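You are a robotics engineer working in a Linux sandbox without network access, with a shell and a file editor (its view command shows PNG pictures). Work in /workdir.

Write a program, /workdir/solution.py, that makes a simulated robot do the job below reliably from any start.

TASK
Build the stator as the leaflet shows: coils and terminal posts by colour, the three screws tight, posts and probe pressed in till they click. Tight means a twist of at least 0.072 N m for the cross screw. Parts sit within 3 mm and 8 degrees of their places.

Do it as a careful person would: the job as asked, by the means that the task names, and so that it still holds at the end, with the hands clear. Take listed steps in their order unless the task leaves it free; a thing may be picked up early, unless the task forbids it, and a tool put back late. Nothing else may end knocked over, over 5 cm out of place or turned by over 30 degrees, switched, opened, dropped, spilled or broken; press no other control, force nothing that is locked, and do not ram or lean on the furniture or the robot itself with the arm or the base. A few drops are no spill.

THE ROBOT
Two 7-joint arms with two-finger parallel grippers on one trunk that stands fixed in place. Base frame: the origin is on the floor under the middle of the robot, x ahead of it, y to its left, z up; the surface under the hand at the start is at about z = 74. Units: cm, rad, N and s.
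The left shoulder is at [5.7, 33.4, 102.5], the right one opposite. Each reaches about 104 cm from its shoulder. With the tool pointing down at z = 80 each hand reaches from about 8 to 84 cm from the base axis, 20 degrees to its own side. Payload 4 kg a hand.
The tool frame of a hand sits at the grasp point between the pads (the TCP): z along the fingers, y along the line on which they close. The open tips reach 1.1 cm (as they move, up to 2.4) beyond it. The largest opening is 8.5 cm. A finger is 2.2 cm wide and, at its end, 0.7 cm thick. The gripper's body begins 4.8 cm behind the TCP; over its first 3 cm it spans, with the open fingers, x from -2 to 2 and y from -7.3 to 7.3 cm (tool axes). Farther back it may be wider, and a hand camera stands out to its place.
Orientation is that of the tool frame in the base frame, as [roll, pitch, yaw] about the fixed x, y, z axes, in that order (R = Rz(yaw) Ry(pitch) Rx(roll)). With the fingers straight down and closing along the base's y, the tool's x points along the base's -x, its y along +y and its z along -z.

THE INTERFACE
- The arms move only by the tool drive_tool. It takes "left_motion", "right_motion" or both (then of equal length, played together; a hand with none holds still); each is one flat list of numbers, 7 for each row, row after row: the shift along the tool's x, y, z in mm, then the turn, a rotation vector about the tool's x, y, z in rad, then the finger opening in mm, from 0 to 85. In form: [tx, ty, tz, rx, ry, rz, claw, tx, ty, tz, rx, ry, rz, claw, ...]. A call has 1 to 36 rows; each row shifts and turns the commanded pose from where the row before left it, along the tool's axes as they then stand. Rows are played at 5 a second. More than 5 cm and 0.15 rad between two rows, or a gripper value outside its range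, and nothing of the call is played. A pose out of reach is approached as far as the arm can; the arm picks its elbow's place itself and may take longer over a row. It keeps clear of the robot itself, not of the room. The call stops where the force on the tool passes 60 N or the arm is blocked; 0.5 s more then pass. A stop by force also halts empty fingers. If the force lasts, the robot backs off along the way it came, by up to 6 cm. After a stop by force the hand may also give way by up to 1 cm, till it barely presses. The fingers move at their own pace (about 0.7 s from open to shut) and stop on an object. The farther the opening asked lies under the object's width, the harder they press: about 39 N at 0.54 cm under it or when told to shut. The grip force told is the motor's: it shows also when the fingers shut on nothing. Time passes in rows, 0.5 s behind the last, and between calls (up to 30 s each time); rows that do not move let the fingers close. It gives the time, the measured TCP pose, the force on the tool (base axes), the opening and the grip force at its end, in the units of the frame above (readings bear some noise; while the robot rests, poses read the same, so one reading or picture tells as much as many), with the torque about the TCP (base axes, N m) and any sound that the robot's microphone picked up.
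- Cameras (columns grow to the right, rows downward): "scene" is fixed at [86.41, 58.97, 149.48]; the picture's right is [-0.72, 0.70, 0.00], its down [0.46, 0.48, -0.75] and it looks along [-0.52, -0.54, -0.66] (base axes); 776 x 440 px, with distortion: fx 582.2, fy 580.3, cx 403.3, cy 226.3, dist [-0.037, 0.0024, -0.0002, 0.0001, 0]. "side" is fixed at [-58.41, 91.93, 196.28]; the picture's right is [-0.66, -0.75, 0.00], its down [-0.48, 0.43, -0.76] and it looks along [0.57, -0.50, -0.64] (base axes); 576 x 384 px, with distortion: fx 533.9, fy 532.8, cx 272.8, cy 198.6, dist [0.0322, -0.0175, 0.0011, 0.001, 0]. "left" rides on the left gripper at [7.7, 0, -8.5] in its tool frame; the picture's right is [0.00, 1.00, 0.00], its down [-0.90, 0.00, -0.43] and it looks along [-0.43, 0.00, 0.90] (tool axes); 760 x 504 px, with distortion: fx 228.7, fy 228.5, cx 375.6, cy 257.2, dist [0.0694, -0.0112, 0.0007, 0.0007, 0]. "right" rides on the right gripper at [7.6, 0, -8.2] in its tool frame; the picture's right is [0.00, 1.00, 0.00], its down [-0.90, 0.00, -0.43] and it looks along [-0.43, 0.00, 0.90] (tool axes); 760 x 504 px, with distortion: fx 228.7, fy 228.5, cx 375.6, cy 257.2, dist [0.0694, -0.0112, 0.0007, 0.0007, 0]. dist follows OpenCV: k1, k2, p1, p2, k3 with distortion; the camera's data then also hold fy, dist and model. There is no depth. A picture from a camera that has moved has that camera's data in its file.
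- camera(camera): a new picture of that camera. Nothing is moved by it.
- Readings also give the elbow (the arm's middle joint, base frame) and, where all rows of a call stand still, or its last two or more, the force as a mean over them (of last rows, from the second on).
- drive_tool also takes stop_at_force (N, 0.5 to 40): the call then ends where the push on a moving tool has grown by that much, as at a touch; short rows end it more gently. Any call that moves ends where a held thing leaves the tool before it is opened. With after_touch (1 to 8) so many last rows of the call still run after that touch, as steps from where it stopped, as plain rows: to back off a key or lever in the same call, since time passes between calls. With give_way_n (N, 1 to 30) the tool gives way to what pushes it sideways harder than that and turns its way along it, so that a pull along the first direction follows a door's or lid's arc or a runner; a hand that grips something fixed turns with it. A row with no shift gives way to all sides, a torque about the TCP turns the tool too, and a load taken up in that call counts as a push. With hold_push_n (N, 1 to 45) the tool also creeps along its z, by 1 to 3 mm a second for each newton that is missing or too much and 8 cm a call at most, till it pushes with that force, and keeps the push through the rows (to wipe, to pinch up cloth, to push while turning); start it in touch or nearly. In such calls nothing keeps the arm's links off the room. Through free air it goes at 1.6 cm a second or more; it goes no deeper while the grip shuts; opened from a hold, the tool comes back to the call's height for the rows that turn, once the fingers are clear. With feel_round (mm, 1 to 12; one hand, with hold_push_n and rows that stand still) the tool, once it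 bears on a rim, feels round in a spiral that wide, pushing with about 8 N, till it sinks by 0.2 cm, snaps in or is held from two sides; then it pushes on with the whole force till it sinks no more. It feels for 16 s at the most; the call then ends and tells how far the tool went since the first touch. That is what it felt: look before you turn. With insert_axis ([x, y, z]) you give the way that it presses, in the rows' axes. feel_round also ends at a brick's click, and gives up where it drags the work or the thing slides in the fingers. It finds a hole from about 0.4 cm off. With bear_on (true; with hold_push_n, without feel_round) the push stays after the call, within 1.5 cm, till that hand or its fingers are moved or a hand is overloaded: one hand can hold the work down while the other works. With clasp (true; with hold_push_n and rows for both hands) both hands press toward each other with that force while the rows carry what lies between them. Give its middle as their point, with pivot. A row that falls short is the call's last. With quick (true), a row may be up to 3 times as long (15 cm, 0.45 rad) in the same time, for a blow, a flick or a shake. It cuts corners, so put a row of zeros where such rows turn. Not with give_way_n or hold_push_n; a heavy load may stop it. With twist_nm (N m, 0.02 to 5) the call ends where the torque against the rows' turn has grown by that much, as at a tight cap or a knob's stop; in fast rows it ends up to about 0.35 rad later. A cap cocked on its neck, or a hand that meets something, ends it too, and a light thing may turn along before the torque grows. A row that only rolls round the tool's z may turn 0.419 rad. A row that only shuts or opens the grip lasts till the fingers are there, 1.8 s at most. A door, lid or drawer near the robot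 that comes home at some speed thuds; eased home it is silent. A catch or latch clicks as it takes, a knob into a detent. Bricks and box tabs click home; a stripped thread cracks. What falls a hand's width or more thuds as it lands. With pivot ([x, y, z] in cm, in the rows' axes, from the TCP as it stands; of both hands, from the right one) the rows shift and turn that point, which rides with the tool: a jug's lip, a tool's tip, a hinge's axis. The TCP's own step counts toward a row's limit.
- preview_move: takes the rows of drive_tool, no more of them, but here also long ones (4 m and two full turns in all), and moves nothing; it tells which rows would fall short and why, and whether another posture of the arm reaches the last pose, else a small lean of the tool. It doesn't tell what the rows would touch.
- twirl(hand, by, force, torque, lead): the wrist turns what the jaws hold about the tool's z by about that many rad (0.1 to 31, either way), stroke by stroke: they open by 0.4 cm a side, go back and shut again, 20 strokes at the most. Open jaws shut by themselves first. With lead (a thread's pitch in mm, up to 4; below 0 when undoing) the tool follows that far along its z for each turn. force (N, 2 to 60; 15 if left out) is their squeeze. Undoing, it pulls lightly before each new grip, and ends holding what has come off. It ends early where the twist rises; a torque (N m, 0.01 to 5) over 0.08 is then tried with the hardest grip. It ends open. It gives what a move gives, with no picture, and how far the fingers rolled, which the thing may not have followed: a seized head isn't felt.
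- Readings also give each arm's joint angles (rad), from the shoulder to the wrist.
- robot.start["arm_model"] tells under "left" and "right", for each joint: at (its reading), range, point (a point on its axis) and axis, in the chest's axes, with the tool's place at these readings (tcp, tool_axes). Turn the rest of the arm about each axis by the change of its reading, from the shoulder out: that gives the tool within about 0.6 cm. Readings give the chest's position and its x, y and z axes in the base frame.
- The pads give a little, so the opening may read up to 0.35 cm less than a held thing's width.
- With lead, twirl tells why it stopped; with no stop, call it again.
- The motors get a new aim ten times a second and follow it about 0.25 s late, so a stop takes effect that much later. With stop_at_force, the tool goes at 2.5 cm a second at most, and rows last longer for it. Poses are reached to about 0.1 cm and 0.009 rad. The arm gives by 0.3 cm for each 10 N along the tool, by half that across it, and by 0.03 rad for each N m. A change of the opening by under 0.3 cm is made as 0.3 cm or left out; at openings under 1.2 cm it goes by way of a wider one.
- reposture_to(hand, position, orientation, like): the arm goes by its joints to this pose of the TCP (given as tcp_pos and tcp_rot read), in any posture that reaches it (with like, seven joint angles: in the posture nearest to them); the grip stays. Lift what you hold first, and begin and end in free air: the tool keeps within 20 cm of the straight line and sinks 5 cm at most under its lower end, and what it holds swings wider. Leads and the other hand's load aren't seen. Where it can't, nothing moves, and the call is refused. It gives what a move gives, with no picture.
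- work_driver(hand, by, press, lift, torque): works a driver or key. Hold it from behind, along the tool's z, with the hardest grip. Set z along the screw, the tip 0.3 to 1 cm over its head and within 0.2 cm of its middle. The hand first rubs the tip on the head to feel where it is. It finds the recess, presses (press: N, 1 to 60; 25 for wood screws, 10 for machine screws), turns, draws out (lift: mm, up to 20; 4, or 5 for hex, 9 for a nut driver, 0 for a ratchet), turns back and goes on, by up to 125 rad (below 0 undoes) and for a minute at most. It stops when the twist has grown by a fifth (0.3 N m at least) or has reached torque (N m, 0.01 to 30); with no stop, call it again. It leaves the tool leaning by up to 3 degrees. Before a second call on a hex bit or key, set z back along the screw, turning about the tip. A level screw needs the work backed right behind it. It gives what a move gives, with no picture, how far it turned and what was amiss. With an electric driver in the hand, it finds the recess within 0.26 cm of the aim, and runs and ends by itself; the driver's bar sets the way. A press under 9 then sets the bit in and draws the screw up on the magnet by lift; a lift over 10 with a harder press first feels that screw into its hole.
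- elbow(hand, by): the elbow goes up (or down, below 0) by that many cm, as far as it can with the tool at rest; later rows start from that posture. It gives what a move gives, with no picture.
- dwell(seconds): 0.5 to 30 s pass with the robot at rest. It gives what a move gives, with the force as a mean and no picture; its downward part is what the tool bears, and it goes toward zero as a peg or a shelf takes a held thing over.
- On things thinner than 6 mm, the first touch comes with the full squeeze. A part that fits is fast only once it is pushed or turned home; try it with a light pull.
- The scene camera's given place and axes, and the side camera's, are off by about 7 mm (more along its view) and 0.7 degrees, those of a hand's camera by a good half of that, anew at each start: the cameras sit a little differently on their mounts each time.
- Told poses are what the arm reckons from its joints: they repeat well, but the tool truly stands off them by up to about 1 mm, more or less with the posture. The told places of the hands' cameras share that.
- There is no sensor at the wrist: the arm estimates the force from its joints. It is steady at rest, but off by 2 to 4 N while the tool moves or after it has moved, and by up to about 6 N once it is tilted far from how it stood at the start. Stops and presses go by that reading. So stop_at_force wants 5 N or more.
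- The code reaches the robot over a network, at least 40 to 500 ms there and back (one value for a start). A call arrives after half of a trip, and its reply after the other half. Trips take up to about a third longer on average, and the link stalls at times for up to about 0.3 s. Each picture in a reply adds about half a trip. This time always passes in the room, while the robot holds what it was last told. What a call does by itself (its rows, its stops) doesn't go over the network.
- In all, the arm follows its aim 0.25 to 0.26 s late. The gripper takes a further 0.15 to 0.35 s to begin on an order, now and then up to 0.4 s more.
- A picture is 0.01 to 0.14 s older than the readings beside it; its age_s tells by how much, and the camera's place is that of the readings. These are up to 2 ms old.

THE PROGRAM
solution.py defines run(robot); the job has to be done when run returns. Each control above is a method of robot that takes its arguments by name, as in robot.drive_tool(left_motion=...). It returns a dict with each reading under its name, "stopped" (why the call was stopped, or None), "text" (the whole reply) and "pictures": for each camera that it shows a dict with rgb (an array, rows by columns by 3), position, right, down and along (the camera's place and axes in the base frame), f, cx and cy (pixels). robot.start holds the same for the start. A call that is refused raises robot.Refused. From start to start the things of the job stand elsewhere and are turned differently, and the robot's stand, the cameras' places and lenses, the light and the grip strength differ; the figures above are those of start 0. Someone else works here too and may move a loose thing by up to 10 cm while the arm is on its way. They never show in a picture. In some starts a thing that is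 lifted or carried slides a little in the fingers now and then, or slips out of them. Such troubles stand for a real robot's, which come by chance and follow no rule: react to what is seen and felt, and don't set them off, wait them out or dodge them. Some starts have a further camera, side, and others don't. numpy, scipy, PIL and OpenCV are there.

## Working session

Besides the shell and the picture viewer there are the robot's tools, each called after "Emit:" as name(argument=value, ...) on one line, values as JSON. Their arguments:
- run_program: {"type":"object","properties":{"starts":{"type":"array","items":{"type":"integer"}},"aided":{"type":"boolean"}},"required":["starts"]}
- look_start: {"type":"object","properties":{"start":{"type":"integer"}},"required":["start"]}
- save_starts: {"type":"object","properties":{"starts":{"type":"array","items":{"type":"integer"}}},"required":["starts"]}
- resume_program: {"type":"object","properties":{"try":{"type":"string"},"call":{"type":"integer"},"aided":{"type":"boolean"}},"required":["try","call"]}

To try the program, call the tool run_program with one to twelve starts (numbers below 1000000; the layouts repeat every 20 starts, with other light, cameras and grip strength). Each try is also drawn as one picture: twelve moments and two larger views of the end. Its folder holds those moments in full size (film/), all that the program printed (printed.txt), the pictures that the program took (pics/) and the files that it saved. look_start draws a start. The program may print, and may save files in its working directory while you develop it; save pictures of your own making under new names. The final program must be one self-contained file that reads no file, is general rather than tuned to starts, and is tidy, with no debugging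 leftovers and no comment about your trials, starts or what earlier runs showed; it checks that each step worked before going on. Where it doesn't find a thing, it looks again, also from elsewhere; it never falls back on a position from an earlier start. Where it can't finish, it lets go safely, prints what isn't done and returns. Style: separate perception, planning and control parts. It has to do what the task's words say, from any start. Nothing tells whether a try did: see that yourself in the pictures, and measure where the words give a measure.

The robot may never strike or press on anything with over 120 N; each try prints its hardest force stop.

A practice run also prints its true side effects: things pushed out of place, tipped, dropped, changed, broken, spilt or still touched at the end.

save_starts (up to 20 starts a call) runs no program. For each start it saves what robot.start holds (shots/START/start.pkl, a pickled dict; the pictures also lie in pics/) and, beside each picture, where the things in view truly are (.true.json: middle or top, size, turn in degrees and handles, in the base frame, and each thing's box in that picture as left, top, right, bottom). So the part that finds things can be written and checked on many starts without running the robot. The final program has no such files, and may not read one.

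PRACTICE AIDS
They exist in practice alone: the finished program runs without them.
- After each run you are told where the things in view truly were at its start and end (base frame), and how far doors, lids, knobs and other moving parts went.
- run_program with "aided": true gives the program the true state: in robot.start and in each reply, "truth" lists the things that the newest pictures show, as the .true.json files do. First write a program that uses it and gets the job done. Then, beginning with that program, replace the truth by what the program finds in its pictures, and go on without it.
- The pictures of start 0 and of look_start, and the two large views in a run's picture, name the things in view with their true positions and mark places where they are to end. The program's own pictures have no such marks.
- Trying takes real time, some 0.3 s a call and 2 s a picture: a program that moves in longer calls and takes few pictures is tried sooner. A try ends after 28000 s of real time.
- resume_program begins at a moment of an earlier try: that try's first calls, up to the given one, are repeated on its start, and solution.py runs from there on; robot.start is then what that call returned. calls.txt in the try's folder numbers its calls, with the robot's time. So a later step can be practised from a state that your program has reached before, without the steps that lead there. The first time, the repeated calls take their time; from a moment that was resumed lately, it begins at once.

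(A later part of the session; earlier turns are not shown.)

Emit:
run_program(starts=[20,21,22,23,24,25,26,27,28,29,30,31], aided=true)

```text
start 20: the program ran to its end; ended at 2210 s after 676 calls; force stops 0; side effects: none; picture: runs/038_start20/film.png
truly, at the start (base frame, cm): stator housing middle [41.1, 1.2, 77.3], turned -26.0 degrees; red stator coil middle [33.6, 17.3, 77.1], turned 15.0 degrees; yellow stator coil middle [57.7, 25.7, 77.1], turned -81.0 degrees; blue stator coil middle [33.5, 44.4, 77.1], turned 132.0 degrees; red stator coil middle [48.4, 30.8, 77.1], turned 9.0 degrees; yellow stator coil middle [42.5, 20.5, 77.1], turned -7.0 degrees; blue stator coil middle [33.8, 27.3, 77.1], turned 22.0 degrees; connection ring middle [32.1, -24.6, 74.9], turned -97.0 degrees; cross screw middle [39.9, -12.3, 74.3], turned 153.0 degrees; cross screw middle [61.2, -3.7, 74.3], turned -24.0 degrees; cross screw middle [59.2, -7.5, 74.4], turned 104.0 degrees; red terminal post middle [53.0, -31.6, 76.1], turned -90.0 degrees; yellow terminal post middle [53.0, -35.2, 76.1], turned -90.0 degrees; blue terminal post middle [56.1, -16.5, 74.7], turned 87.0 degrees; temperature probe middle [57.9, -25.8, 74.7], turned 16.0 degrees; leaflet middle [77.1, -10.7, 87.3], turned -82.0 degrees
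truly, at the end (base frame, cm): stator housing middle [41.1, 1.2, 77.3], turned -26.0 degrees; red stator coil middle [44.0, -0.3, 78.4], turned -26.0 degrees; yellow stator coil middle [38.5, -0.6, 78.4], turned -146.0 degrees; blue stator coil middle [40.9, 4.4, 78.4], turned 94.0 degrees; red stator coil middle [38.2, 2.8, 78.4], turned 154.0 degrees; yellow stator coil middle [43.8, 3.1, 78.4], turned 32.0 degrees; blue stator coil middle [41.4, -2.0, 78.4], turned -87.0 degrees; connection ring middle [40.7, 0.4, 81.5], turned -27.0 degrees; cross screw middle [47.1, 2.2, 80.7], turned 71.0 degrees; cross screw middle [38.1, 6.6, 80.7], turned -105.0 degrees; cross screw middle [38.4, -4.2, 80.7], turned -161.0 degrees; red terminal post middle [36.7, 1.0, 83.2], turned -42.0 degrees; yellow terminal post middle [43.5, -2.5, 83.2], turned -43.0 degrees; blue terminal post middle [43.1, 5.1, 83.2], turned 166.0 degrees; temperature probe middle [46.7, -1.5, 79.8], turned -100.0 degrees; cross screwdriver middle [35.6, -41.2, 75.5], turned -17.0 degrees
The stator is built.

start 21: the program ran to its end; ended at 1724 s after 608 calls; force stops 0; side effects: none; picture: runs/038_start21/film.png
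truly, at the start (base frame, cm): stator housing middle [57.5, 10.5, 77.3], turned 82.0 degrees; red stator coil middle [37.7, 19.1, 77.1], turned 167.0 degrees; yellow stator coil middle [67.7, 33.3, 77.1], turned -82.0 degrees; blue stator coil middle [39.4, 36.8, 77.1], turned 17.0 degrees; red stator coil middle [65.8, 40.9, 77.1], turned 110.0 degrees; yellow stator coil middle [56.0, 25.1, 77.1], turned -18.0 degrees; blue stator coil middle [51.1, 31.7, 77.1], turned 61.0 degrees; connection ring middle [41.8, -8.2, 74.9], turned 16.0 degrees; cross screw middle [57.1, -10.6, 74.4], turned -111.0 degrees; cross screw middle [57.5, -17.2, 74.3], turned -54.0 degrees; cross screw middle [69.6, -24.9, 74.3], turned 50.0 degrees; red terminal post middle [63.0, -30.2, 76.1], turned -139.0 degrees; yellow terminal post middle [75.5, -25.0, 74.7], turned 152.0 degrees; blue terminal post middle [68.0, -31.6, 74.7], turned 118.0 degrees; temperature probe middle [55.2, -36.3, 74.7], turned 60.0 degrees; cross screwdriver middle [47.8, -27.3, 75.5], turned -1.0 degrees
truly, at the end (base frame, cm): stator housing middle [57.6, 10.6, 77.3], turned 83.0 degrees; red stator coil middle [57.2, 7.4, 78.4], turned -97.0 degrees; yellow stator coil middle [60.2, 8.6, 78.4], turned -38.0 degrees; blue stator coil middle [60.6, 11.8, 78.4], turned 22.0 degrees; red stator coil middle [58.0, 13.8, 78.4], turned 82.0 degrees; yellow stator coil middle [55.0, 12.5, 78.4], turned 144.0 degrees; blue stator coil middle [54.6, 9.3, 78.4], turned -156.0 degrees; connection ring middle [58.5, 10.4, 81.5], turned 83.0 degrees; cross screw middle [63.6, 9.8, 80.7], turned -129.0 degrees; cross screw middle [53.5, 6.1, 80.7], turned -130.0 degrees; red terminal post middle [59.3, 6.5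, 83.2], turned -101.0 degrees; yellow terminal post middle [60.3, 14.1, 83.2], turned 8.0 degrees; blue terminal post middle [53.2, 11.1, 83.2], turned -66.0 degrees; temperature probe middle [58.4, 16.8, 79.8], turned -5.0 degrees; cross screwdriver middle [47.6, -27.2, 75.5], turned -1.0 degrees
The stator is built.

start 22: the program ran to its end; ended at 684 s after 320 calls; force stops 0; side effects: none; picture: runs/038_start22/film.png
truly, at the start (base frame, cm): stator housing middle [58.1, 13.2, 77.3], turned 52.0 degrees; red stator coil middle [34.9, 8.4, 77.1], turned 18.0 degrees; yellow stator coil middle [55.1, 31.2, 77.1], turned 124.0 degrees; blue stator coil middle [33.1, 26.6, 77.1], turned -19.0 degrees; red stator coil middle [50.7, 39.2, 77.1], turned -38.0 degrees; yellow stator coil middle [43.4, 26.2, 77.1], turned 154.0 degrees; blue stator coil middle [32.5, 37.1, 77.1], turned -10.0 degrees; connection ring middle [43.0, -15.0, 74.9], turned 8.0 degrees; cross screw middle [63.8, 0.3, 74.3], turned 172.0 degrees; cross screw middle [52.7, -0.6, 74.3], turned 13.0 degrees; cross screw middle [67.6, -11.4, 74.3], turned 71.0 degrees; red terminal post middle [68.8, -16.9, 74.7], turned -3.0 degrees; yellow terminal post middle [52.9, -14.7, 74.7], turned 159.0 degrees; blue terminal post middle [62.9, -16.7, 74.7], turned 149.0 degrees; temperature probe middle [69.3, -27.8, 74.7], turned -88.0 degrees; cross screwdriver middle [41.0, -30.3, 75.5], turned 19.0 degrees
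truly, at the end (base frame, cm): stator housing middle [58.1, 13.2, 77.3], turned 52.0 degrees; red stator coil middle [60.0, 15.7, 78.4], turned 50.0 degrees; yellow stator coil middle [56.9, 16.2, 78.4], turned 112.0 degrees; blue stator coil middle [79.3, 32.7, 75.4], turned 68.0 degrees; red stator coil middle [56.1, 10.6, 78.4], turned -127.0 degrees; yellow stator coil middle [59.3, 10.2, 78.4], turned -68.0 degrees; blue stator coil middle [77.7, 28.9, 75.4], turned 177.0 degrees; connection ring middle [43.0, -15.0, 74.9], turned 8.0 degrees; cross screw middle [63.8, 0.3, 74.3], turned 172.0 degrees; cross screw middle [52.7, -0.6, 74.3], turned 13.0 degrees; cross screw middle [67.6, -11.4, 74.3], turned 71.0 degrees; red terminal post middle [68.8, -16.9, 74.7], turned -3.0 degrees; yellow terminal post middle [52.9, -14.7, 74.7], turned 159.0 degrees; blue terminal post middle [62.9, -16.7, 74.7], turned 149.0 degrees; temperature probe middle [69.3, -27.8, 74.7], turned -88.0 degrees; cross screwdriver middle [41.0, -30.3, 75.5], turned 19.0 degrees
blue coils: the blue coil has got away
blue coils: the blue coil has got away
blue coils: the blue coil couldn't be gripped
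blue coils: the blue coil couldn't be gripped
blue coils: the blue coil couldn't be gripped
blue coils: the blue coil couldn't be gripped
blue coils: the blue coil couldn't be gripped
blue coils: the blue coil couldn't be gripped
Not done: blue coils, ring, screw 1, screw 2, screw 3, tightening screw 1, tightening screw 2, tightening screw 3, laying the screwdriver down, blue post, red post, yellow post, probe, putting the screwdriver back

start 23: the program ran to its end; ended at 1877 s after 641 calls; force stops 0; side effects: none; picture: runs/038_start23/film.png
truly, at the start (base frame, cm): stator housing middle [42.0, -9.0, 77.3], turned -144.0 degrees; red stator coil middle [37.7, 6.1, 77.1], turned -89.0 degrees; yellow stator coil middle [51.1, 12.2, 77.1], turned 91.0 degrees; blue stator coil middle [39.3, 29.1, 77.1], turned 16.0 degrees; red stator coil middle [53.0, 37.7, 77.1], turned -47.0 degrees; yellow stator coil middle [61.9, -0.8, 77.1], turned 97.0 degrees; blue stator coil middle [39.4, 14.3, 77.1], turned -110.0 degrees; connection ring middle [39.8, -28.0, 74.9], turned 166.0 degrees; cross screw middle [61.6, -9.0, 74.3], turned 47.0 degrees; cross screw middle [66.2, -25.1, 74.3], turned 9.0 degrees; cross screw middle [70.3, -25.1, 74.4], turned -124.0 degrees; red terminal post middle [78.3, -25.3, 74.7], turned -142.0 degrees; yellow terminal post middle [60.7, -46.0, 74.7], turned -52.0 degrees; blue terminal post middle [71.1, -19.9, 74.7], turned -54.0 degrees; temperature probe middle [52.5, -56.9, 74.7], turned -120.0 degrees; leaflet middle [77.1, 5.8, 87.3], turned -88.0 degrees
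truly, at the end (base frame, cm): stator housing middle [42.0, -9.0, 77.3], turned -144.0 degrees; red stator coil middle [39.4, -10.9, 78.4], turned -144.0 degrees; yellow stator coil middle [41.7, -5.8, 78.4], turned 97.0 degrees; blue stator coil middle [45.0, -10.3, 78.4], turned -23.0 degrees; red stator coil middle [44.6, -7.1, 78.4], turned 36.0 degrees; yellow stator coil middle [42.4, -12.2, 78.4], turned -83.0 degrees; blue stator coil middle [39.0, -7.7, 78.4], turned 156.0 degrees; connection ring middle [41.4, -8.3, 81.5], turned -144.0 degrees; cross screw middle [40.0, -14.8, 80.7], turned -154.0 degrees; cross screw middle [48.1, -8.8, 80.7], turned -151.0 degrees; cross screw middle [38.3, -4.1, 80.7], turned -133.0 degrees; red terminal post middle [43.7, -4.9, 83.2], turned -107.0 degrees; yellow terminal post middle [37.6, -9.5, 83.2], turned -132.0 degrees; blue terminal post middle [44.6, -12.5, 83.2], turned -113.0 degrees; temperature probe middle [36.9, -12.7, 79.8], turned -67.0 degrees; cross screwdriver middle [43.1, -42.0, 75.5], turned 5.0 degrees
The stator is built.

start 24: the program ran to its end; ended at 1568 s after 665 calls; force stops 0; side effects: none; picture: runs/038_start24/film.png
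truly, at the start (base frame, cm): stator housing middle [34.0, 9.2, 77.3], turned 179.0 degrees; red stator coil middle [38.6, 28.3, 77.1], turned 100.0 degrees; yellow stator coil middle [52.5, 20.2, 77.1], turned 53.0 degrees; blue stator coil middle [34.3, 35.7, 77.1], turned 140.0 degrees; red stator coil middle [49.4, 34.7, 77.1], turned -53.0 degrees; yellow stator coil middle [50.7, 12.4, 77.1], turned -73.0 degrees; blue stator coil middle [27.9, 23.2, 77.1], turned 156.0 degrees; connection ring middle [31.3, -20.8, 74.9], turned 10.0 degrees; cross screw middle [45.9, 0.3, 74.3], turned 18.0 degrees; cross screw middle [48.8, 1.4, 74.3], turned -111.0 degrees; cross screw middle [53.1, -23.3, 74.3], turned -134.0 degrees; red terminal post middle [59.8, -24.3, 74.7], turned -73.0 degrees; yellow terminal post middle [41.5, -22.1, 74.7], turned -96.0 degrees; blue terminal post middle [59.2, -19.2, 74.7], turned -87.0 degrees; temperature probe middle [61.2, -34.0, 74.7], turned -58.0 degrees; cross screwdriver middle [32.7, -31.9, 75.5], turned -2.0 degrees
truly, at the end (base frame, cm): stator housing middle [34.0, 9.2, 77.3], turned 179.0 degrees; red stator coil middle [37.3, 9.2, 78.4], turned 0.0 degrees; yellow stator coil middle [35.7, 12.0, 78.4], turned 59.0 degrees; blue stator coil middle [32.5, 12.0, 78.4], turned 119.0 degrees; red stator coil middle [30.8, 9.4, 78.4], turned 179.0 degrees; yellow stator coil middle [32.4, 6.4, 78.4], turned -122.0 degrees; blue stator coil middle [35.6, 6.4, 78.4], turned -61.0 degrees; connection ring middle [34.0, 10.1, 81.5], turned 179.0 degrees; cross screw middle [39.0, 5.6, 81.2], turned -83.0 degrees; cross screw middle [64.3, -14.0, 74.3], turned -47.0 degrees; red terminal post middle [59.8, -24.3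, 74.7], turned -73.0 degrees; yellow terminal post middle [41.5, -22.1, 74.7], turned -96.0 degrees; blue terminal post middle [59.2, -19.2, 74.7], turned -87.0 degrees; temperature probe middle [61.2, -34.0, 74.7], turned -58.0 degrees; cross screwdriver middle [32.7, -31.9, 75.5], turned -2.0 degrees
red coils: the left arm finds no way
blue coils: the blue coil has got away
blue coils: the blue coil has got away
screw 1: the screw couldn't be gripped
screw 1: the screw has got away
screw 2: the screw couldn't be gripped
screw 3: the screw couldn't be picked up
screw 3: the screw couldn't be picked up
screw 3: the screw couldn't be picked up
screw 3: the screw couldn't be picked up
screw 3: the screw couldn't be picked up
screw 3: the screw couldn't be picked up
screw 3: the screw couldn't be picked up
screw 3: the screw couldn't be picked up
Not done: screw 3, tightening screw 1, tightening screw 2, tightening screw 3, laying the screwdriver down, blue post, red post, yellow post, probe, putting the screwdriver back

start 25: the program ran to its end; ended at 2371 s after 814 calls; force stops 1, the hardest at 60 N; side effects: none; picture: runs/038_start25/film.png
truly, at the start (base frame, cm): stator housing middle [56.9, 2.3, 77.3], turned 29.0 degrees; red stator coil middle [57.0, 19.0, 77.1], turned -44.0 degrees; yellow stator coil middle [49.6, 25.1, 77.1], turned -163.0 degrees; blue stator coil middle [48.6, 48.9, 77.1], turned -6.0 degrees; red stator coil middle [55.1, 31.8, 77.1], turned -13.0 degrees; yellow stator coil middle [74.1, 16.4, 77.1], turned 114.0 degrees; blue stator coil middle [51.0, 38.3, 77.1], turned 108.0 degrees; connection ring middle [52.5, -18.8, 74.9], turned 10.0 degrees; cross screw middle [70.1, 3.5, 74.3], turned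 -8.0 degrees; cross screw middle [70.8, -5.4, 74.3], turned 178.0 degrees; cross screw middle [81.4, -17.2, 74.4], turned 174.0 degrees; red terminal post middle [82.5, -21.8, 74.7], turned 19.0 degrees; yellow terminal post middle [74.5, -26.4, 74.7], turned 104.0 degrees; blue terminal post middle [62.5, -17.6, 74.7], turned 35.0 degrees; temperature probe middle [83.0, -32.3, 74.7], turned -19.0 degrees; cross screwdriver middle [52.2, -34.7, 75.5], turned 1.0 degrees
truly, at the end (base frame, cm): stator housing middle [56.9, 2.3, 77.3], turned 29.0 degrees; red stator coil middle [54.0, 0.6, 78.4], turned -150.0 degrees; yellow stator coil middle [56.9, -1.0, 78.4], turned -91.0 degrees; blue stator coil middle [59.7, 0.6, 78.4], turned -31.0 degrees; red stator coil middle [59.7, 3.8, 78.4], turned 30.0 degrees; yellow stator coil middle [57.0, 5.5, 78.4], turned 89.0 degrees; blue stator coil middle [54.1, 3.9, 78.4], turned 149.0 degrees; connection ring middle [57.3, 1.5, 81.5], turned 29.0 degrees; cross screw middle [59.5, 7.8, 80.7], turned 64.0 degrees; cross screw middle [50.8, 2.9, 80.7], turned -127.0 degrees; cross screw middle [59.8, -3.1, 80.7], turned -137.0 degrees; red terminal post middle [54.7, -1.5, 83.2], turned 118.0 degrees; yellow terminal post middle [61.3, 2.2, 83.2], turned -163.0 degrees; blue terminal post middle [54.7, 6.1, 83.2], turned -98.0 degrees; temperature probe middle [62.4, 5.3, 79.8], turned -148.0 degrees; cross screwdriver middle [52.3, -34.6, 75.5], turned 0.0 degrees
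red coils: the red coil has got away
yellow coils: the yellow coil has got away
yellow coils: the yellow coil has got away
blue coils: the blue coil has got away
red post: the right arm finds no way
probe: the probe has got away
The stator is built.

start 26: the program ran to its end; ended at 2506 s after 851 calls; force stops 0; side effects: none; picture: runs/038_start26/film.png
truly, at the start (base frame, cm): stator housing middle [68.7, 7.7, 77.3], turned -114.0 degrees; red stator coil middle [45.2, 15.4, 77.1], turned -122.0 degrees; yellow stator coil middle [68.7, 31.9, 77.1], turned 3.0 degrees; blue stator coil middle [48.0, 27.1, 77.1], turned -102.0 degrees; red stator coil middle [59.5, 33.2, 77.1], turned 26.0 degrees; yellow stator coil middle [54.2, 23.7, 77.1], turned 89.0 degrees; blue stator coil middle [55.1, 17.6, 77.1], turned 171.0 degrees; connection ring middle [50.4, -12.8, 74.9], turned 39.0 degrees; cross screw middle [71.4, -6.9, 74.3], turned -52.0 degrees; cross screw middle [73.9, -10.0, 74.4], turned 29.0 degrees; cross screw middle [68.0, -19.4, 75.4], turned -90.0 degrees; red terminal post middle [76.5, -27.1, 74.7], turned -163.0 degrees; yellow terminal post middle [83.2, -35.9, 74.7], turned 13.0 degrees; blue terminal post middle [77.3, -13.9, 74.7], turned -3.0 degrees; temperature probe middle [76.9, -32.6, 74.7], turned 25.0 degrees; cross screwdriver middle [53.9, -33.2, 75.5], turned -30.0 degrees
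truly, at the end (base frame, cm): stator housing middle [68.7, 7.7, 77.3], turned -114.0 degrees; red stator coil middle [67.3, 4.7, 78.4], turned -115.0 degrees; yellow stator coil middle [70.5, 5.0, 78.4], turned -54.0 degrees; blue stator coil middle [71.9, 8.1, 78.4], turned 5.0 degrees; red stator coil middle [70.0, 10.7, 78.4], turned 66.0 degrees; yellow stator coil middle [66.8, 10.4, 78.4], turned 126.0 degrees; blue stator coil middle [65.4, 7.3, 78.4], turned -175.0 degrees; connection ring middle [67.9, 8.1, 81.5], turned -114.0 degrees; cross screw middle [69.8, 1.7, 80.7], turned -157.0 degrees; cross screw middle [73.9, 10.8, 80.7], turned -118.0 degrees; cross screw middle [63.1, 10.2, 80.7], turned -125.0 degrees; red terminal post middle [68.2, 12.1, 83.2], turned -116.0 degrees; yellow terminal post middle [65.1, 5.2, 83.2], turned -84.0 degrees; blue terminal post middle [72.7, 5.9, 83.2], turned -87.0 degrees; temperature probe middle [66.1, 1.9, 79.8], turned 142.0 degrees; cross screwdriver middle [54.1, -33.1, 75.5], turned -30.0 degrees
ring: the ring couldn't be gripped
tightening screw 1: the screw doesn't get tight
yellow post: the right arm finds no way
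The stator is built.

start 27: the program ran to its end; ended at 2126 s after 731 calls; force stops 0; side effects: none; picture: runs/038_start27/film.png
truly, at the start (base frame, cm): stator housing middle [52.0, 8.3, 77.3], turned -110.0 degrees; red stator coil middle [45.4, 24.1, 77.1], turned -95.0 degrees; yellow stator coil middle [54.5, 31.9, 77.1], turned -86.0 degrees; blue stator coil middle [34.2, 39.7, 77.1], turned -45.0 degrees; red stator coil middle [56.0, 38.6, 77.1], turned 12.0 degrees; yellow stator coil middle [58.2, 21.8, 77.1], turned 103.0 degrees; blue stator coil middle [38.6, 31.6, 77.1], turned 120.0 degrees; connection ring middle [42.6, -15.2, 74.9], turned 166.0 degrees; cross screw middle [60.3, -6.2, 74.3], turned -101.0 degrees; cross screw middle [53.0, -9.1, 74.3], turned 144.0 degrees; cross screw middle [61.9, -21.0, 74.3], turned 12.0 degrees; red terminal post middle [54.2, -26.3, 74.7], turned 165.0 degrees; yellow terminal post middle [73.3, -28.6, 74.7], turned -1.0 degrees; blue terminal post middle [67.6, -23.3, 74.7], turned 110.0 degrees; temperature probe middle [70.2, -34.1, 74.7], turned 89.0 degrees; leaflet middle [79.2, 12.8, 87.3], turned -105.0 degrees
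truly, at the end (base frame, cm): stator housing middle [52.1, 8.3, 77.3], turned -110.0 degrees; red stator coil middle [51.0, 5.4, 78.4], turned -110.0 degrees; yellow stator coil middle [54.2, 5.9, 78.4], turned -51.0 degrees; blue stator coil middle [55.3, 8.9, 78.4], turned 10.0 degrees; red stator coil middle [53.2, 11.4, 78.4], turned 71.0 degrees; yellow stator coil middle [50.0, 10.8, 78.4], turned 130.0 degrees; blue stator coil middle [48.9, 7.8, 78.4], turned -169.0 degrees; connection ring middle [51.3, 8.6, 81.5], turned -111.0 degrees; cross screw middle [46.4, 10.4, 80.7], turned 73.0 degrees; cross screw middle [57.1, 11.8, 80.7], turned -137.0 degrees; cross screw middle [53.6, 2.4, 80.7], turned -97.0 degrees; red terminal post middle [51.4, 12.6, 83.2], turned -33.0 degrees; yellow terminal post middle [48.7, 5.5, 83.2], turned -79.0 degrees; blue terminal post middle [56.2, 6.8, 83.2], turned -77.0 degrees; temperature probe middle [49.9, 2.4, 79.8], turned -21.0 degrees; cross screwdriver middle [47.6, -36.0, 75.2], turned -16.0 degrees
blue coils: the right arm finds no way
blue coils: the blue coil couldn't be picked up
The stator is built.

start 28: the program ran to its end; ended at 2583 s after 1039 calls; force stops 0; side effects: none; picture: runs/038_start28/film.png
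truly, at the start (base frame, cm): stator housing middle [42.6, 3.6, 77.3], turned 180.0 degrees; red stator coil middle [33.2, 16.4, 77.1], turned 84.0 degrees; yellow stator coil middle [41.6, 28.2, 77.1], turned 142.0 degrees; blue stator coil middle [28.3, 41.5, 77.1], turned -83.0 degrees; red stator coil middle [39.4, 35.1, 77.1], turned -66.0 degrees; yellow stator coil middle [42.0, 20.0, 77.1], turned 167.0 degrees; blue stator coil middle [32.1, 31.2, 77.1], turned 165.0 degrees; connection ring middle [35.3, -16.6, 74.9], turned 81.0 degrees; cross screw middle [60.7, -16.7, 74.3], turned -131.0 degrees; cross screw middle [53.8, -4.2, 74.3], turned -2.0 degrees; cross screw middle [44.9, -14.2, 74.3], turned -70.0 degrees; red terminal post middle [67.2, -27.5, 74.7], turned -93.0 degrees; yellow terminal post middle [48.5, -30.9, 74.7], turned -95.0 degrees; blue terminal post middle [58.9, -23.3, 74.7], turned 21.0 degrees; temperature probe middle [56.2, -44.9, 74.7], turned 16.0 degrees; leaflet middle [70.7, 11.0, 87.3], turned -101.0 degrees
truly, at the end (base frame, cm): stator housing middle [42.6, 3.6, 77.3], turned 180.0 degrees; red stator coil middle [45.8, 3.7, 78.4], turned 0.0 degrees; yellow stator coil middle [44.3, 6.4, 78.4], turned 59.0 degrees; blue stator coil middle [44.4, 0.8, 78.4], turned -59.0 degrees; red stator coil middle [39.5, 3.6, 78.4], turned 179.0 degrees; yellow stator coil middle [41.1, 0.8, 78.4], turned -120.0 degrees; blue stator coil middle [41.1, 6.4, 78.4], turned 120.0 degrees; connection ring middle [42.6, 4.5, 81.5], turned -180.0 degrees; cross screw middle [37.7, 0.1, 80.7], turned -74.0 degrees; red terminal post middle [46.5, 5.9, 83.2], turned -148.0 degrees; yellow terminal post middle [38.8, 5.8, 83.2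], turned -149.0 degrees; blue terminal post middle [42.7, -0.7, 83.2], turned -53.0 degrees; temperature probe middle [36.4, 3.7, 79.8], turned -104.0 degrees; cross screwdriver middle [35.6, -29.8, 75.0], turned 4.0 degrees
red coils: the red coil has got away
blue coils: the blue coil has got away
screw 1: the handover failed
screw 1: the screw has got away
screw 3: the right arm finds no way
tightening screw 2: the screwdriver has got away
tightening screw 3: the screwdriver has got away
tightening screw 3: the screwdriver has got away
laying the screwdriver down: the right arm finds no way
laying the screwdriver down: the right arm finds no way
red post: the red post has got away
yellow post: the yellow post couldn't be gripped
The stator is built.

start 29: the program ran to its end; ended at 1817 s after 656 calls; force stops 0; side effects: st coil5 on the floor; picture: runs/038_start29/film.png
truly, at the start (base frame, cm): stator housing middle [41.6, 5.4, 77.3], turned -152.0 degrees; red stator coil middle [28.9, 19.9, 77.1], turned -28.0 degrees; yellow stator coil middle [49.6, 26.5, 77.1], turned 104.0 degrees; blue stator coil middle [38.9, 37.9, 77.1], turned 179.0 degrees; red stator coil middle [57.5, 28.5, 77.1], turned -81.0 degrees; yellow stator coil middle [47.1, 19.3, 77.1], turned -147.0 degrees; blue stator coil middle [35.7, 31.0, 77.1], turned -33.0 degrees; connection ring middle [33.8, -13.1, 74.9], turned -83.0 degrees; cross screw middle [67.4, -10.3, 74.3], turned 26.0 degrees; cross screw middle [59.6, -6.6, 74.3], turned -75.0 degrees; cross screw middle [56.4, -18.2, 74.3], turned 37.0 degrees; red terminal post middle [66.5, -32.5, 74.7], turned 23.0 degrees; yellow terminal post middle [66.4, -14.6, 74.7], turned -123.0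 degrees; blue terminal post middle [73.1, -10.8, 74.7], turned 127.0 degrees; temperature probe middle [39.8, -38.4, 74.7], turned -129.0 degrees; cross screwdriver middle [35.9, -28.6, 75.5], turned -21.0 degrees
truly, at the end (base frame, cm): stator housing middle [41.6, 5.4, 77.3], turned -152.0 degrees; red stator coil middle [44.5, 6.9, 78.4], turned 28.0 degrees; yellow stator coil middle [41.7, 8.7, 78.4], turned 88.0 degrees; blue stator coil middle [38.9, 37.9, 77.1], turned 179.0 degrees; red stator coil middle [38.8, 3.9, 78.4], turned -152.0 degrees; yellow stator coil middle [-8.2, 58.1, 1.4], turned 69.0 degrees; blue stator coil middle [35.7, 31.0, 77.1], turned -33.0 degrees; connection ring middle [33.8, -13.1, 74.9], turned -83.0 degrees; cross screw middle [67.4, -10.3, 74.3], turned 26.0 degrees; cross screw middle [59.6, -6.6, 74.3], turned -75.0 degrees; cross screw middle [56.4, -18.2, 74.3], turned 37.0 degrees; red terminal post middle [66.5, -32.5, 74.7], turned 23.0 degrees; yellow terminal post middle [66.4, -14.6, 74.7], turned -123.0 degrees; blue terminal post middle [73.1, -10.8, 74.7], turned 127.0 degrees; temperature probe middle [39.8, -38.4, 74.7], turned -129.0 degrees; cross screwdriver middle [35.9, -28.6, 75.5], turned -21.0 degrees
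red coils: the red coil has got away
red coils: the right arm finds no way
yellow coils: the left arm finds no way
yellow coils: the yellow coil has got away
yellow coils: the yellow coil couldn't be picked up
yellow coils: the yellow coil couldn't be picked up
yellow coils: the yellow coil couldn't be picked up
yellow coils: the yellow coil couldn't be picked up
yellow coils: the yellow coil couldn't be picked up
yellow coils: the yellow coil couldn't be picked up
Not done: yellow coils, blue coils, ring, screw 1, screw 2, screw 3, tightening screw 1, tightening screw 2, tightening screw 3, laying the screwdriver down, blue post, red post, yellow post, probe, putting the screwdriver back

start 30: the program ran to its end; ended at 1077 s after 358 calls; force stops 0; side effects: none; picture: runs/038_start30/film.png
truly, at the start (base frame, cm): stator housing middle [58.9, 3.5, 77.3], turned 177.0 degrees; red stator coil middle [40.7, 4.4, 77.1], turned -141.0 degrees; yellow stator coil middle [38.2, 13.5, 77.1], turned 158.0 degrees; blue stator coil middle [31.1, 31.4, 77.1], turned -121.0 degrees; red stator coil middle [56.2, 36.0, 77.1], turned -146.0 degrees; yellow stator coil middle [43.8, 11.8, 77.1], turned -166.0 degrees; blue stator coil middle [38.8, 23.1, 77.1], turned 133.0 degrees; connection ring middle [41.6, -8.4, 74.9], turned -102.0 degrees; cross screw middle [56.0, -9.2, 74.4], turned 133.0 degrees; cross screw middle [45.6, -18.5, 74.3], turned -129.0 degrees; cross screw middle [61.4, -10.0, 74.3], turned -46.0 degrees; red terminal post middle [68.7, -25.6, 74.7], turned -89.0 degrees; yellow terminal post middle [72.0, -31.7, 74.7], turned -145.0 degrees; blue terminal post middle [51.7, -29.9, 74.7], turned -1.0 degrees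; temperature probe middle [66.9, -45.8, 74.7], turned 48.0 degrees; cross screwdriver middle [45.1, -36.8, 75.5], turned -14.0 degrees
truly, at the end (base frame, cm): stator housing middle [58.9, 3.5, 77.3], turned 177.0 degrees; red stator coil middle [55.7, 3.7, 78.4], turned 178.0 degrees; yellow stator coil middle [60.7, 6.1, 78.4], turned 57.0 degrees; blue stator coil middle [74.3, -19.2, 75.4], turned 162.0 degrees; red stator coil middle [62.2, 3.3, 78.4], turned -3.0 degrees; yellow stator coil middle [57.1, 0.7, 78.4], turned -123.0 degrees; blue stator coil middle [57.4, 6.4, 78.4], turned 117.0 degrees; connection ring middle [41.6, -8.4, 74.9], turned -102.0 degrees; cross screw middle [56.0, -9.2, 74.4], turned 133.0 degrees; cross screw middle [45.6, -18.5, 74.3], turned -129.0 degrees; cross screw middle [61.4, -10.0, 74.3], turned -46.0 degrees; red terminal post middle [68.7, -25.6, 74.7], turned -89.0 degrees; yellow terminal post middle [72.0, -31.7, 74.7], turned -145.0 degrees; blue terminal post middle [51.7, -29.9, 74.7], turned -1.0 degrees; temperature probe middle [66.9, -45.8, 74.7], turned 48.0 degrees; cross screwdriver middle [45.1, -36.8, 75.5], turned -14.0 degrees
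blue coils: the blue coil couldn't be picked up
blue coils: the blue coil couldn't be picked up
blue coils: the blue coil couldn't be picked up
blue coils: the blue coil couldn't be picked up
blue coils: the blue coil couldn't be picked up
blue coils: the blue coil couldn't be picked up
blue coils: the blue coil couldn't be picked up
blue coils: the blue coil couldn't be picked up
Not done: blue coils, ring, screw 1, screw 2, screw 3, tightening screw 1, tightening screw 2, tightening screw 3, laying the screwdriver down, blue post, red post, yellow post, probe, putting the screwdriver back

start 31: the program ran to its end; ended at 5818 s after 1866 calls; force stops 0; side effects: none; picture: runs/038_start31/film.png
truly, at the start (base frame, cm): stator housing middle [37.1, -8.2, 77.3], turned 13.0 degrees; red stator coil middle [28.7, 8.0, 77.1], turned -60.0 degrees; yellow stator coil middle [47.1, 17.6, 77.1], turned -27.0 degrees; blue stator coil middle [30.9, 27.7, 77.1], turned -159.0 degrees; red stator coil middle [53.4, 24.1, 77.1], turned -99.0 degrees; yellow stator coil middle [46.4, 7.5, 77.1], turned -33.0 degrees; blue stator coil middle [39.9, 5.3, 77.1], turned 149.0 degrees; connection ring middle [36.2, -29.6, 74.9], turned 28.0 degrees; cross screw middle [58.2, -25.9, 74.3], turned -94.0 degrees; cross screw middle [53.0, -25.8, 75.4], turned -90.0 degrees; cross screw middle [47.2, -38.7, 74.3], turned 39.0 degrees; red terminal post middle [64.6, -34.0, 74.7], turned 84.0 degrees; yellow terminal post middle [59.1, -40.4, 74.7], turned 24.0 degrees; blue terminal post middle [58.7, -35.9, 74.7], turned 34.0 degrees; temperature probe middle [54.1, -51.9, 74.7], turned -98.0 degrees; cross screwdriver middle [38.8, -45.2, 75.5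], turned 9.0 degrees
truly, at the end (base frame, cm): stator housing middle [37.1, -8.2, 77.3], turned 13.0 degrees; red stator coil middle [33.9, -9.0, 78.4], turned -167.0 degrees; yellow stator coil middle [36.2, -11.3, 78.4], turned -106.0 degrees; blue stator coil middle [39.4, -10.6, 78.4], turned -47.0 degrees; red stator coil middle [40.3, -7.5, 78.4], turned 13.0 degrees; yellow stator coil middle [38.0, -5.1, 78.4], turned 72.0 degrees; blue stator coil middle [34.9, -5.8, 78.4], turned 133.0 degrees; connection ring middle [37.4, -9.1, 81.5], turned 13.0 degrees; cross screw middle [30.5, -5.8, 80.7], turned -133.0 degrees; cross screw middle [41.2, -3.7, 81.2], turned -61.0 degrees; cross screw middle [31.5, -6.0, 81.2], turned 173.0 degrees; red terminal post middle [64.6, -34.0, 74.7], turned 84.0 degrees; yellow terminal post middle [59.1, -40.4, 74.7], turned 24.0 degrees; blue terminal post middle [58.7, -35.9, 74.7], turned 34.0 degrees; temperature probe middle [54.1, -51.9, 74.7], turned -98.0 degrees; cross screwdriver middle [38.8, -45.2, 75.5], turned 9.0 degrees
screw 2: the screw has got away
screw 3: the screw couldn't be picked up
screw 3: the screw couldn't be picked up
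screw 3: no screw is to be seen
Not done: screw 3, tightening screw 1, tightening screw 2, tightening screw 3, laying the screwdriver down, blue post, red post, yellow post, probe, putting the screwdriver back
```

```bash
cd /workdir; cat > dev/lg.sh <<'E'
#!/bin/bash
# lg.sh run start from to : compact log between call numbers
awk -v a=$3 -v b=$4 '{n=substr($1,2)+0; if(n>=a&&n<=b) print}' /workdir/runs/0$1_start$2/log.txt | grep -v -E "${5:-XXXX}" | sed -E 's/np\.float64//g; s/ +/ /g; s/t=[0-9]+ //; s/drive_tool: //; s/\((left|right) hand\): //; s/the push on the tool has grown by/push+/' | cut -c1-${W:-150}
E
chmod +x dev/lg.sh; dev/lg.sh 38 22 195 260 "truth|housing" | head -60
```

```text
[197 v36] seated 0.79 [ 0.02 0.05 -0.04] [-0.46 0.22 -0.52]
[197 v36] CHECKPOINT next: blue coils
[200 v37] pick blue coil left [33.29 26.56 76.95] 0.96 [0.39 0.01 2.77 0. ]
[204 v37] gripped True -0.01 2.75 [ 0.5 1.5 -1.7]
[206 v37] LOST in reposture_to blue coil [49.97 31.83 94.04] [1.73, 3.92]
[206 v37] SETBACK blue coils the blue coil has got away
[209 v38] searched blue coil [54. 28. 73.94] [(array([32.33, 36.82, 77.01]), (0.98)), (array([79.26, 32.32, 75.39]), (0.72))]
[214 v40] pick blue coil left [32.65 37.05 76.95] 0.97 [0.4 0.01 2.77 0. ]
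[219 v40] gripped True 0.01 2.75 [0.6 1.9 0.1]
[222 v40] LOST in reposture_to blue coil [60.39 19.68 89.61] [1.73, 3.87]
[222 v40] SETBACK blue coils the blue coil has got away
[225 v41] searched blue coil [54. 14. 73.94] [(array([79.26, 32.32, 75.39]), (0.72)), (array([75.93, 30.34, 76.94]), (0.64))]
[231 v43] pick blue coil left [78.19 28.5 75.41] 0.6 [4.71 1.55 2.77 0. ]
[235 v44] NOT THERE blue coil [78.19 28.5 75.41]
[239 v45] pick blue coil left [79.55 32.68 75.33] 0.82 [0.47 0.08 3.45 0.31]
[242 v45] stopped in row 4 the force on the tool changed by as much as was asked | 
[242 v45] gripped False 3.56 5.57 [2.5 2.9 2. ]
[245 v45] SETBACK blue coils the blue coil couldn't be gripped
[253 v47] pick blue coil left [79.54 32.72 75.37] 0.85 [0.06 0. 3.45 0.42]
[256 v47] stopped in row 3 the force on the tool changed by as much as was asked | 
[256 v47] gripped False 3.36 5.52 [2. 3. 0.9]
[259 v47] SETBACK blue coils the blue coil couldn't be gripped
```

```bash
cd /workdir && for s in 22 24 25 28 29 31; do echo "== $s"; grep -E "LOST|gripped True|searched" runs/038_start$s/log.txt | awk '/gripped/{g=$1} /LOST/{print g, $0; n=1; next} /searched/&&n{print "      ",$0; n=0}' | sed -E 's/np\.float64//g; s/array//g; s/ +/ /g; s/t=[0-9]+ //; s/\.[0-9]+//g' | cut -c1-150; done; python - <<'E'
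import re
for s in (29,):
    t=open(f'/workdir/runs/038_start{s}/calls.txt').read().splitlines()
    print(len(t)); print('\n'.join(x[:200] for x in t[:3]))
E
```

```text
== 22
[204 [206 v37] LOST in reposture_to blue coil [49 31 94] [1, 3]
 [209 v38] searched blue coil [54. 28. 73] [(([32, 36, 77]), (0)), (([79, 32, 75]), (0))]
[219 [222 v40] LOST in reposture_to blue coil [60 19 89] [1, 3]
 [225 v41] searched blue coil [54. 14. 73] [(([79, 32, 75]), (0)), (([75, 30, 76]), (0))]
== 24
[181 [182 v36] LOST in drive_tool blue coil [34 35 85] [1, 5]
 [185 v37] searched blue coil [40. 42. 74] [(([30, 37, 77]), (0)), (([ 57, -39, 75 ]), (0))]
[216 [220 v42] LOST in reposture_to blue coil [ 52 -18 93] [3, 1]
 [223 v43] searched blue coil [ 54. -14. 74] [(([ 71, -32, 75]), (0))]
[315 [317 v56] LOST in reposture_to screw [ 49 -21 87] [3, 0]
 [320 v57] searched screw [ 54. -28. 74] [(([46, 0, 74]), (1)), (([48, 1, 74]), (0))]
== 25
[113 [116 v25] LOST in reposture_to red coil [54 8 90] [1, 1]
 [119 v26] searched red coil [54. 14. 74] [(([56, 16, 75]), (0))]
[170 [171 v33] LOST in drive_tool yellow coil [49 24 83] [1, 1]
 [174 v34] searched yellow coil [54. 28. 74] [(([74, 16, 77]), (0)), (([50, 27, 75]), (0))]
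[207 [208 v39] LOST in drive_tool yellow coil [50 27 82 ] [1, 1]
 [211 v40] searched yellow coil [54. 28. 74] [(([51, 27, 75 ]), (0))]
[285 [287 v50] LOST in reposture_to blue coil [49 17 82] [3, 1]
 [290 v51] searched blue coil [54. 14. 74] [(([54, 21, 75]), (0))]
[754 [756 v88] LOST in reposture_to probe [ 81 -26 86] [0, 0]
 [759 v89] searched probe [ 82. -28. 74] [(([ 81, -25, 74]), (0))]
== 28
[74 [75 v19] LOST in drive_tool red coil [33 16 85] [5, 1]
 [78 v20] searched red coil [40. 14. 74] [(([47 , 44, 77]), (0)), (([33, 16, 77]), (0))]
[184 [188 v37] LOST in reposture_to blue coil [30 21 85] [1, 3]
 [191 v38] searched blue coil [26. 28. 74] [(([35, 26, 75]), (0))]
[297 [312 v50] LOST in reposture_to screw [58 21 96] [0, 1]
 [315 v51] searched screw [54. 28. 74] [(([ 60, -16, 74]), (0)), (([53, -4, 74]), (0)), (([56, 3 , 74]), (0))]
[453 [485 v63] LOST in reposture_to screwdriver [ 41 -23 97] [4, 2]
 [487 v64] searched screwdriver [ 40. -28. 74] [(([ 39, -14, 75]), (0))]
[500 [551 v70] LOST in reposture_to screwdriver [ 46 -15 87] [4, 2]
 [554 v71] searched screwdriver [ 40. -14. 74] [(([ 35, -16 , 75]), (0))]
[569 [627 v79] LOST in reposture_to screwdriver [ 36 22 100] [3, 2]
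 [629 v80] searched screwdriver [40. 28. 74] [(([38, 14, 75]), (0))]
[841 [842 v92] LOST in drive_tool red post [ 67 -27 82] [0, 0]
 [845 v93] searched red post [ 68. -28. 74] [(([ 67, -26, 74]), (0))]
== 29
[98 [99 v25] LOST in drive_tool red coil [48 43 78] [1, 3]
 [102 v26] searched red coil [54. 42. 74] [(([49, 43 , 75]), (0))]
[240 [267 v44] LOST in reposture_to yellow coil [33 50 86] [3, 3]
 [270 v45] searched yellow coil [40. 56. 74] []
== 31
[276 [296 v46] LOST in drive_tool screw [31 -6 81] [0, 1]
 [299 v47] searched screw [26. 0. 74] [(([ 58, -26, 74]), (0))]
605
1 1.6 s drive_tool
2 3.0 s drive_tool
3 4.6 s reposture_to
```

```bash
cd /workdir && W=170 dev/lg.sh 38 29 60 260 "truth|housing|stopped in row|in hand|entered|lowered|searched" | head -50; echo; grep -n "got away\|SETBACK" runs/038_start30/log.txt | head -3;  W=170 dev/lg.sh 38 30 225 260 "truth|housing|stopped in row|in hand|entered|lowered" | head -14
```

```text
[60 v17] TEST DROP red
[67 v19] pick red coil right [28.96 19.78 77.09] 0.99 [0.22 0.01 2.77 0. ]
[71 v19] gripped True 0.01 2.8 [1. 1.6 0.7]
[82 v21] seated 0.87 [0.03 0.04 0.12] [0.14 0.06 0.26]
[90 v24] pick red coil left [48.8 43.93 75.49] 0.96 [0.14 0.03 3.45 0.6 ]
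[93 v25] pick red coil left [48.79 43.89 75.49] 0.87 [0.04 0. 3.45 0.57]
[98 v25] gripped True -0.22 3.28 [ 0.2 -1.3 3.9]
[99 v25] LOST in drive_tool red coil [48.84 43.81 78.85] [1.92, 3.32]
[99 v25] SETBACK red coils the red coil has got away
[109 v29] pick red coil left [49.67 43.51 75.72] 0.8 [0.19 0.03 3.45 0.57]
[116 v29] gripped True -0.07 3.4 [-0.1 -0.9 -0.1]
[123 v29] put down 0.11 [44. -7.07 75.62]
[129 v30] pick red coil left [44.53 -7.44 75.5 ] 0.97 [0.68 0.03 3.45 0.42]
[136 v30] gripped True -0.22 3.52 [-0.5 -0.6 1.5]
[140 v30] put down 0.35 [46. -6.97 75.86]
[146 v31] pick red coil left [46.4 -7.11 75.47] 0.98 [0.42 0.03 3.45 0. ]
[153 v31] gripped True -0.03 2.76 [-0.4 0.2 4.4]
[158 v31] put down 0.33 [46.05 -8.97 75.84]
[165 v32] pick red coil right [46.23 -9.26 75.49] 0.79 [0.36 0.02 3.45 0.31]
[170 v32] gripped True -0.11 2.76 [-1.9 0.1 9.7]
[172 v32] reposture_to REFUSED it found no way there; nothing moved right [ 1.78 1.11 0.07 1.55 1.28 1.36 -2.65]
[173 v32] reposture_to REFUSED it found no way there; nothing moved right [ 1.78 1.11 0.07 1.55 1.28 1.36 -2.65]
[174 v32] reposture_to REFUSED it found no way there; nothing moved right [ 1.78 1.11 0.07 1.55 1.28 1.36 -2.65]
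[175 v32] reposture_to REFUSED it found no way there; nothing moved right [ 1.78 1.11 0.07 1.55 1.28 1.36 -2.65]
[175 v32] reposture_to REFUSED it found no way there; nothing moved right [ 1.78 0.97 0.07 1.6 1.28 1.36 -2.65]
[176 v32] reposture_to REFUSED it found no way there; nothing moved right [ 1.78 1.11 0.07 1.55 1.28 1.36 -2.65]
[176 v32] reposture_to REFUSED it found no way there; nothing moved right [ 1.78 0.97 0.07 1.6 1.28 1.36 -2.65]
[177 v32] reposture_to REFUSED it found no way there; nothing moved right [ 1.78 1.11 0.07 1.55 1.28 1.36 -2.65]
[177 v32] SETBACK red coils the right arm finds no way
[178 v32] reposture_to REFUSED it found no way there; nothing moved right [-0.3 1.14 -0.53 2.25 -2.25 1. -2.69]
[178 v32] reposture_to REFUSED it found no way there; nothing moved right [-0.67 0.74 -0.53 2.43 -2.25 1. -2.69]
[178 v32] reposture_to REFUSED it found no way there; nothing moved right [-0.74 0.59 -0.47 2.43 -2.02 1.02 -2.53]
[182 v32] put down -0.02 [51.99 -2.95 77.06]
[191 v34] pick red coil right [51.78 -3.12 77.08] 0.95 [0.27 0.46 2.77 0. ]
[194 v35] pick red coil right [51.8 -3.15 77.09] 0.94 [0.03 0.01 2.77 0. ]
[197 v35] gripped True -0.01 2.8 [0.5 0.5 1.3]
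[209 v37] seated 0.94 [-0.09 -0. -0.04] [ 0.26 -0.33 0.87]
[209 v37] CHECKPOINT next: yellow coils
[213 v38] pick yellow coil left [49.6 26.58 77.09] 0.95 [0.11 0.01 2.77 0. ]
[218 v38] gripped True -0.07 2.8 [ 0.2 -0.7 -0.6]
[231 v40] seated 0.88 [ 0.04 -0.05 0.14] [-0.01 0.08 -0.03]
[234 v41] pick yellow coil left [53.64 46.02 75.32] 0.84 [1.2 0.06 3.45 0.21]
[240 v41] gripped True 0.05 4.0 [ 1.3 -0.8 1.9]
[242 v41] reposture_to REFUSED it found no way there; nothing moved left [ 1.82 1.18 0.51 1.89 0.42 1.29 -2.68]
[243 v41] reposture_to REFUSED it found no way there; nothing moved left [ 1.82 1.18 0.51 1.89 0.42 1.29 -2.68]
[244 v41] reposture_to REFUSED it found no way there; nothing moved left [ 1.82 1.18 0.51 1.89 0.42 1.29 -2.68]
[245 v41] reposture_to REFUSED it found no way there; nothing moved left [ 1.82 1.18 0.51 1.89 0.42 1.29 -2.68]
[246 v41] reposture_to REFUSED it found no way there; nothing moved left [ 1.82 1.18 0.51 1.89 0.42 1.29 -2.68]
[246 v41] reposture_to REFUSED it found no way there; nothing moved left [ 2.04 0.89 0.51 2.18 0.42 1.29 -2.68]
[246 v41] reposture_to REFUSED it found no way there; nothing moved left [ 1.71 0.78 0.51 1.96 0.42 1.29 -2.68]

66:[205 t=488 v43] SETBACK blue coils the blue coil couldn't be picked up
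67:[226 t=574 v52] SETBACK blue coils the blue coil couldn't be picked up
68:[247 t=663 v61] SETBACK blue coils the blue coil couldn't be picked up
[226 v52] SETBACK blue coils the blue coil couldn't be picked up
[247 v61] SETBACK blue coils the blue coil couldn't be picked up
```

```bash
cd /workdir && W=200 dev/lg.sh 38 31 270 345 "housing|entered|lowered|stopped in row . the force on the tool changed" | head -36; echo; W=170 dev/lg.sh 38 24 295 450 "housing|stopped in row|in hand|entered|lowered|taker" | head -44
```

```text
[271 v45] pick screw right [ 47.33 -39.03 74.45] 0.74 [0.32 0.08 0.42 1.07]
[275 v45] stopped in row 10 the force on the tool changed by as much as was asked | 
[276 v45] gripped True -0.2 0.4 [-0.9 1.8 1.2]
[278 v45] reposture_to REFUSED it found no way there; nothing moved right [-0.02 0.98 -0.11 2.01 -1.98 1.27 -0.1 ]
[287 v45] taker gap 0.88 [-2.2 -3.6 0.3] [0.9 3.8 0.4]
[293 v46] truth cross screw [-0.04 0.02 -0.3 ] tilt 1
[296 v46] LOST in drive_tool screw [31.47 -6.08 81.65] [0.0, 1.6]
[296 v46] SETBACK screw 2 the screw has got away
[297 v46] stopped in row 3 the held thing left the tool | 
[299 v47] searched screw [26. 0. 74.12] [(array([ 58.06, -26.05, 74.34]), (0.91))]
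[301 v48] searched screw [ 26. -14. 74.12] [(array([ 58.06, -26.05, 74.34]), (0.91))]
[303 v49] searched screw [40. 0. 74.12] [(array([ 58.06, -26.05, 74.34]), (0.91))]
[305 v50] searched screw [ 40. -14. 74.12] [(array([ 58.06, -26.05, 74.34]), (0.91))]
[307 v51] searched screw [26. 14. 74.12] [(array([ 58.06, -26.05, 74.34]), (0.91))]
[309 v52] searched screw [40. 14. 74.12] [(array([ 58.06, -26.05, 74.34]), (0.91))]
[311 v53] searched screw [ 26. -28. 74.12] [(array([ 58.06, -26.05, 74.34]), (0.91))]
[313 v54] searched screw [54. 0. 74.12] [(array([ 58.06, -26.05, 74.34]), (0.91))]
[319 v56] pick screw right [ 58.19 -25.89 74.45] 0.84 [0.29 0.06 0.42 1. ]
[325 v56] stopped in row 10 the force on the tool changed by as much as was asked | 
[326 v56] gripped True -0.17 0.4 [1.1 0.3 1.3]
[335 v56] taker gap 0.88 [ 0.4 -1.5 -0.7] [-2.9 3.9 2.6]
[341 v57] truth cross screw [0.01 0.08 0.02] tilt 0
[345 v57] stopped in row 3 the force on the tool changed by as much as was asked | 
[345 v57] inserted [ 0.01 -0.11 1.76] [-0.8 1.3 1. ]

[297 v53] gripped False -0.11 0.0 [-0.6 -0.8 9.8]
[300 v53] SETBACK screw 1 the screw couldn't be gripped
[306 v55] pick screw right [ 53.37 -23.52 74.38] 0.76 [0.3 0.48 0.42 1.07]
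[309 v56] pick screw right [ 53.37 -23.6 74.38] 0.84 [0.16 0.1 0.42 1.07]
[315 v56] gripped True -0.07 0.34 [-0.6 -0.8 0.9]
[317 v56] LOST in reposture_to screw [ 49.97 -21.48 87.24] [3.31, 0.0]
[317 v56] SETBACK screw 1 the screw has got away
[320 v57] searched screw [ 54. -28. 74.05] [(array([46.24, 0.95, 74.34]), (1.0)), (array([48.69, 1.64, 74.33]), (0.95))]
[322 v58] searched screw [ 54. -14. 74.05] [(array([46.24, 0.95, 74.34]), (1.0)), (array([48.69, 1.64, 74.33]), (0.95)), (array([ 64.43, -14.11, 74.38]), (0.88))]
[328 v60] pick screw left [48.77 1.25 74.38] 0.88 [0.4 0. 0.42 0.99]
[331 v61] pick screw left [45.86 0.23 74.38] 0.81 [0.82 0.01 0.86 0. ]
[337 v61] gripped True -0.12 0.87 [-1.5 1.2 3.1]
[343 v61] put down -0.13 [34.04 -8.93 74.25]
[349 v62] pick screw left [33.99 -9.11 74.38] 0.84 [0.1 0.03 0.42 0.99]
[354 v62] gripped True -0.11 0.42 [-0.8 -0.4 0.1]
[367 v63] truth cross screw [-0.04 -0.03 -0.22] tilt 0
[371 v63] inserted [-0.11 -0.03 0.1 ] [-3.5 -1.8 -0.8]
[377 v63] head at screw -0.13 [-0.4 -1.2 1.6] 0.71
[378 v63] CHECKPOINT next: screw 2
[382 v64] pick screw right [48.87 1.37 74.38] 0.86 [0.16 0.01 0.42 1.05]
[389 v64] gripped False -0.07 0.0 [ 0.1 -3. 3. ]
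[392 v64] SETBACK screw 2 the screw couldn't be gripped
[398 v66] pick screw right [49.04 1.27 74.38] 0.9 [0.17 0.1 0.42 1.05]
[405 v66] gripped True -0.05 0.42 [-0.1 -2.2 1.2]
[419 v67] truth cross screw [ 0.13 -0.01 0.19] tilt 0
[423 v67] inserted [ 0.03 -0.03 0.81] [-1.6 -0.8 1.4]
[424 v67] felt [-0.1 0.26 -0.36] [-0.5 -1.5 3.7]
[430 v67] head at screw -0.17 [-1.1 -0.7 3.2] 0.71
[431 v67] CHECKPOINT next: screw 3
[437 v69] pick screw right [ 64.49 -14.09 74.38] 0.78 [0.17 0.16 0.86 1.07]
[450 v73] pick screw right [ 64.46 -14. 74.38] 0.75 [0.1 0.03 0.86 1.07]
```

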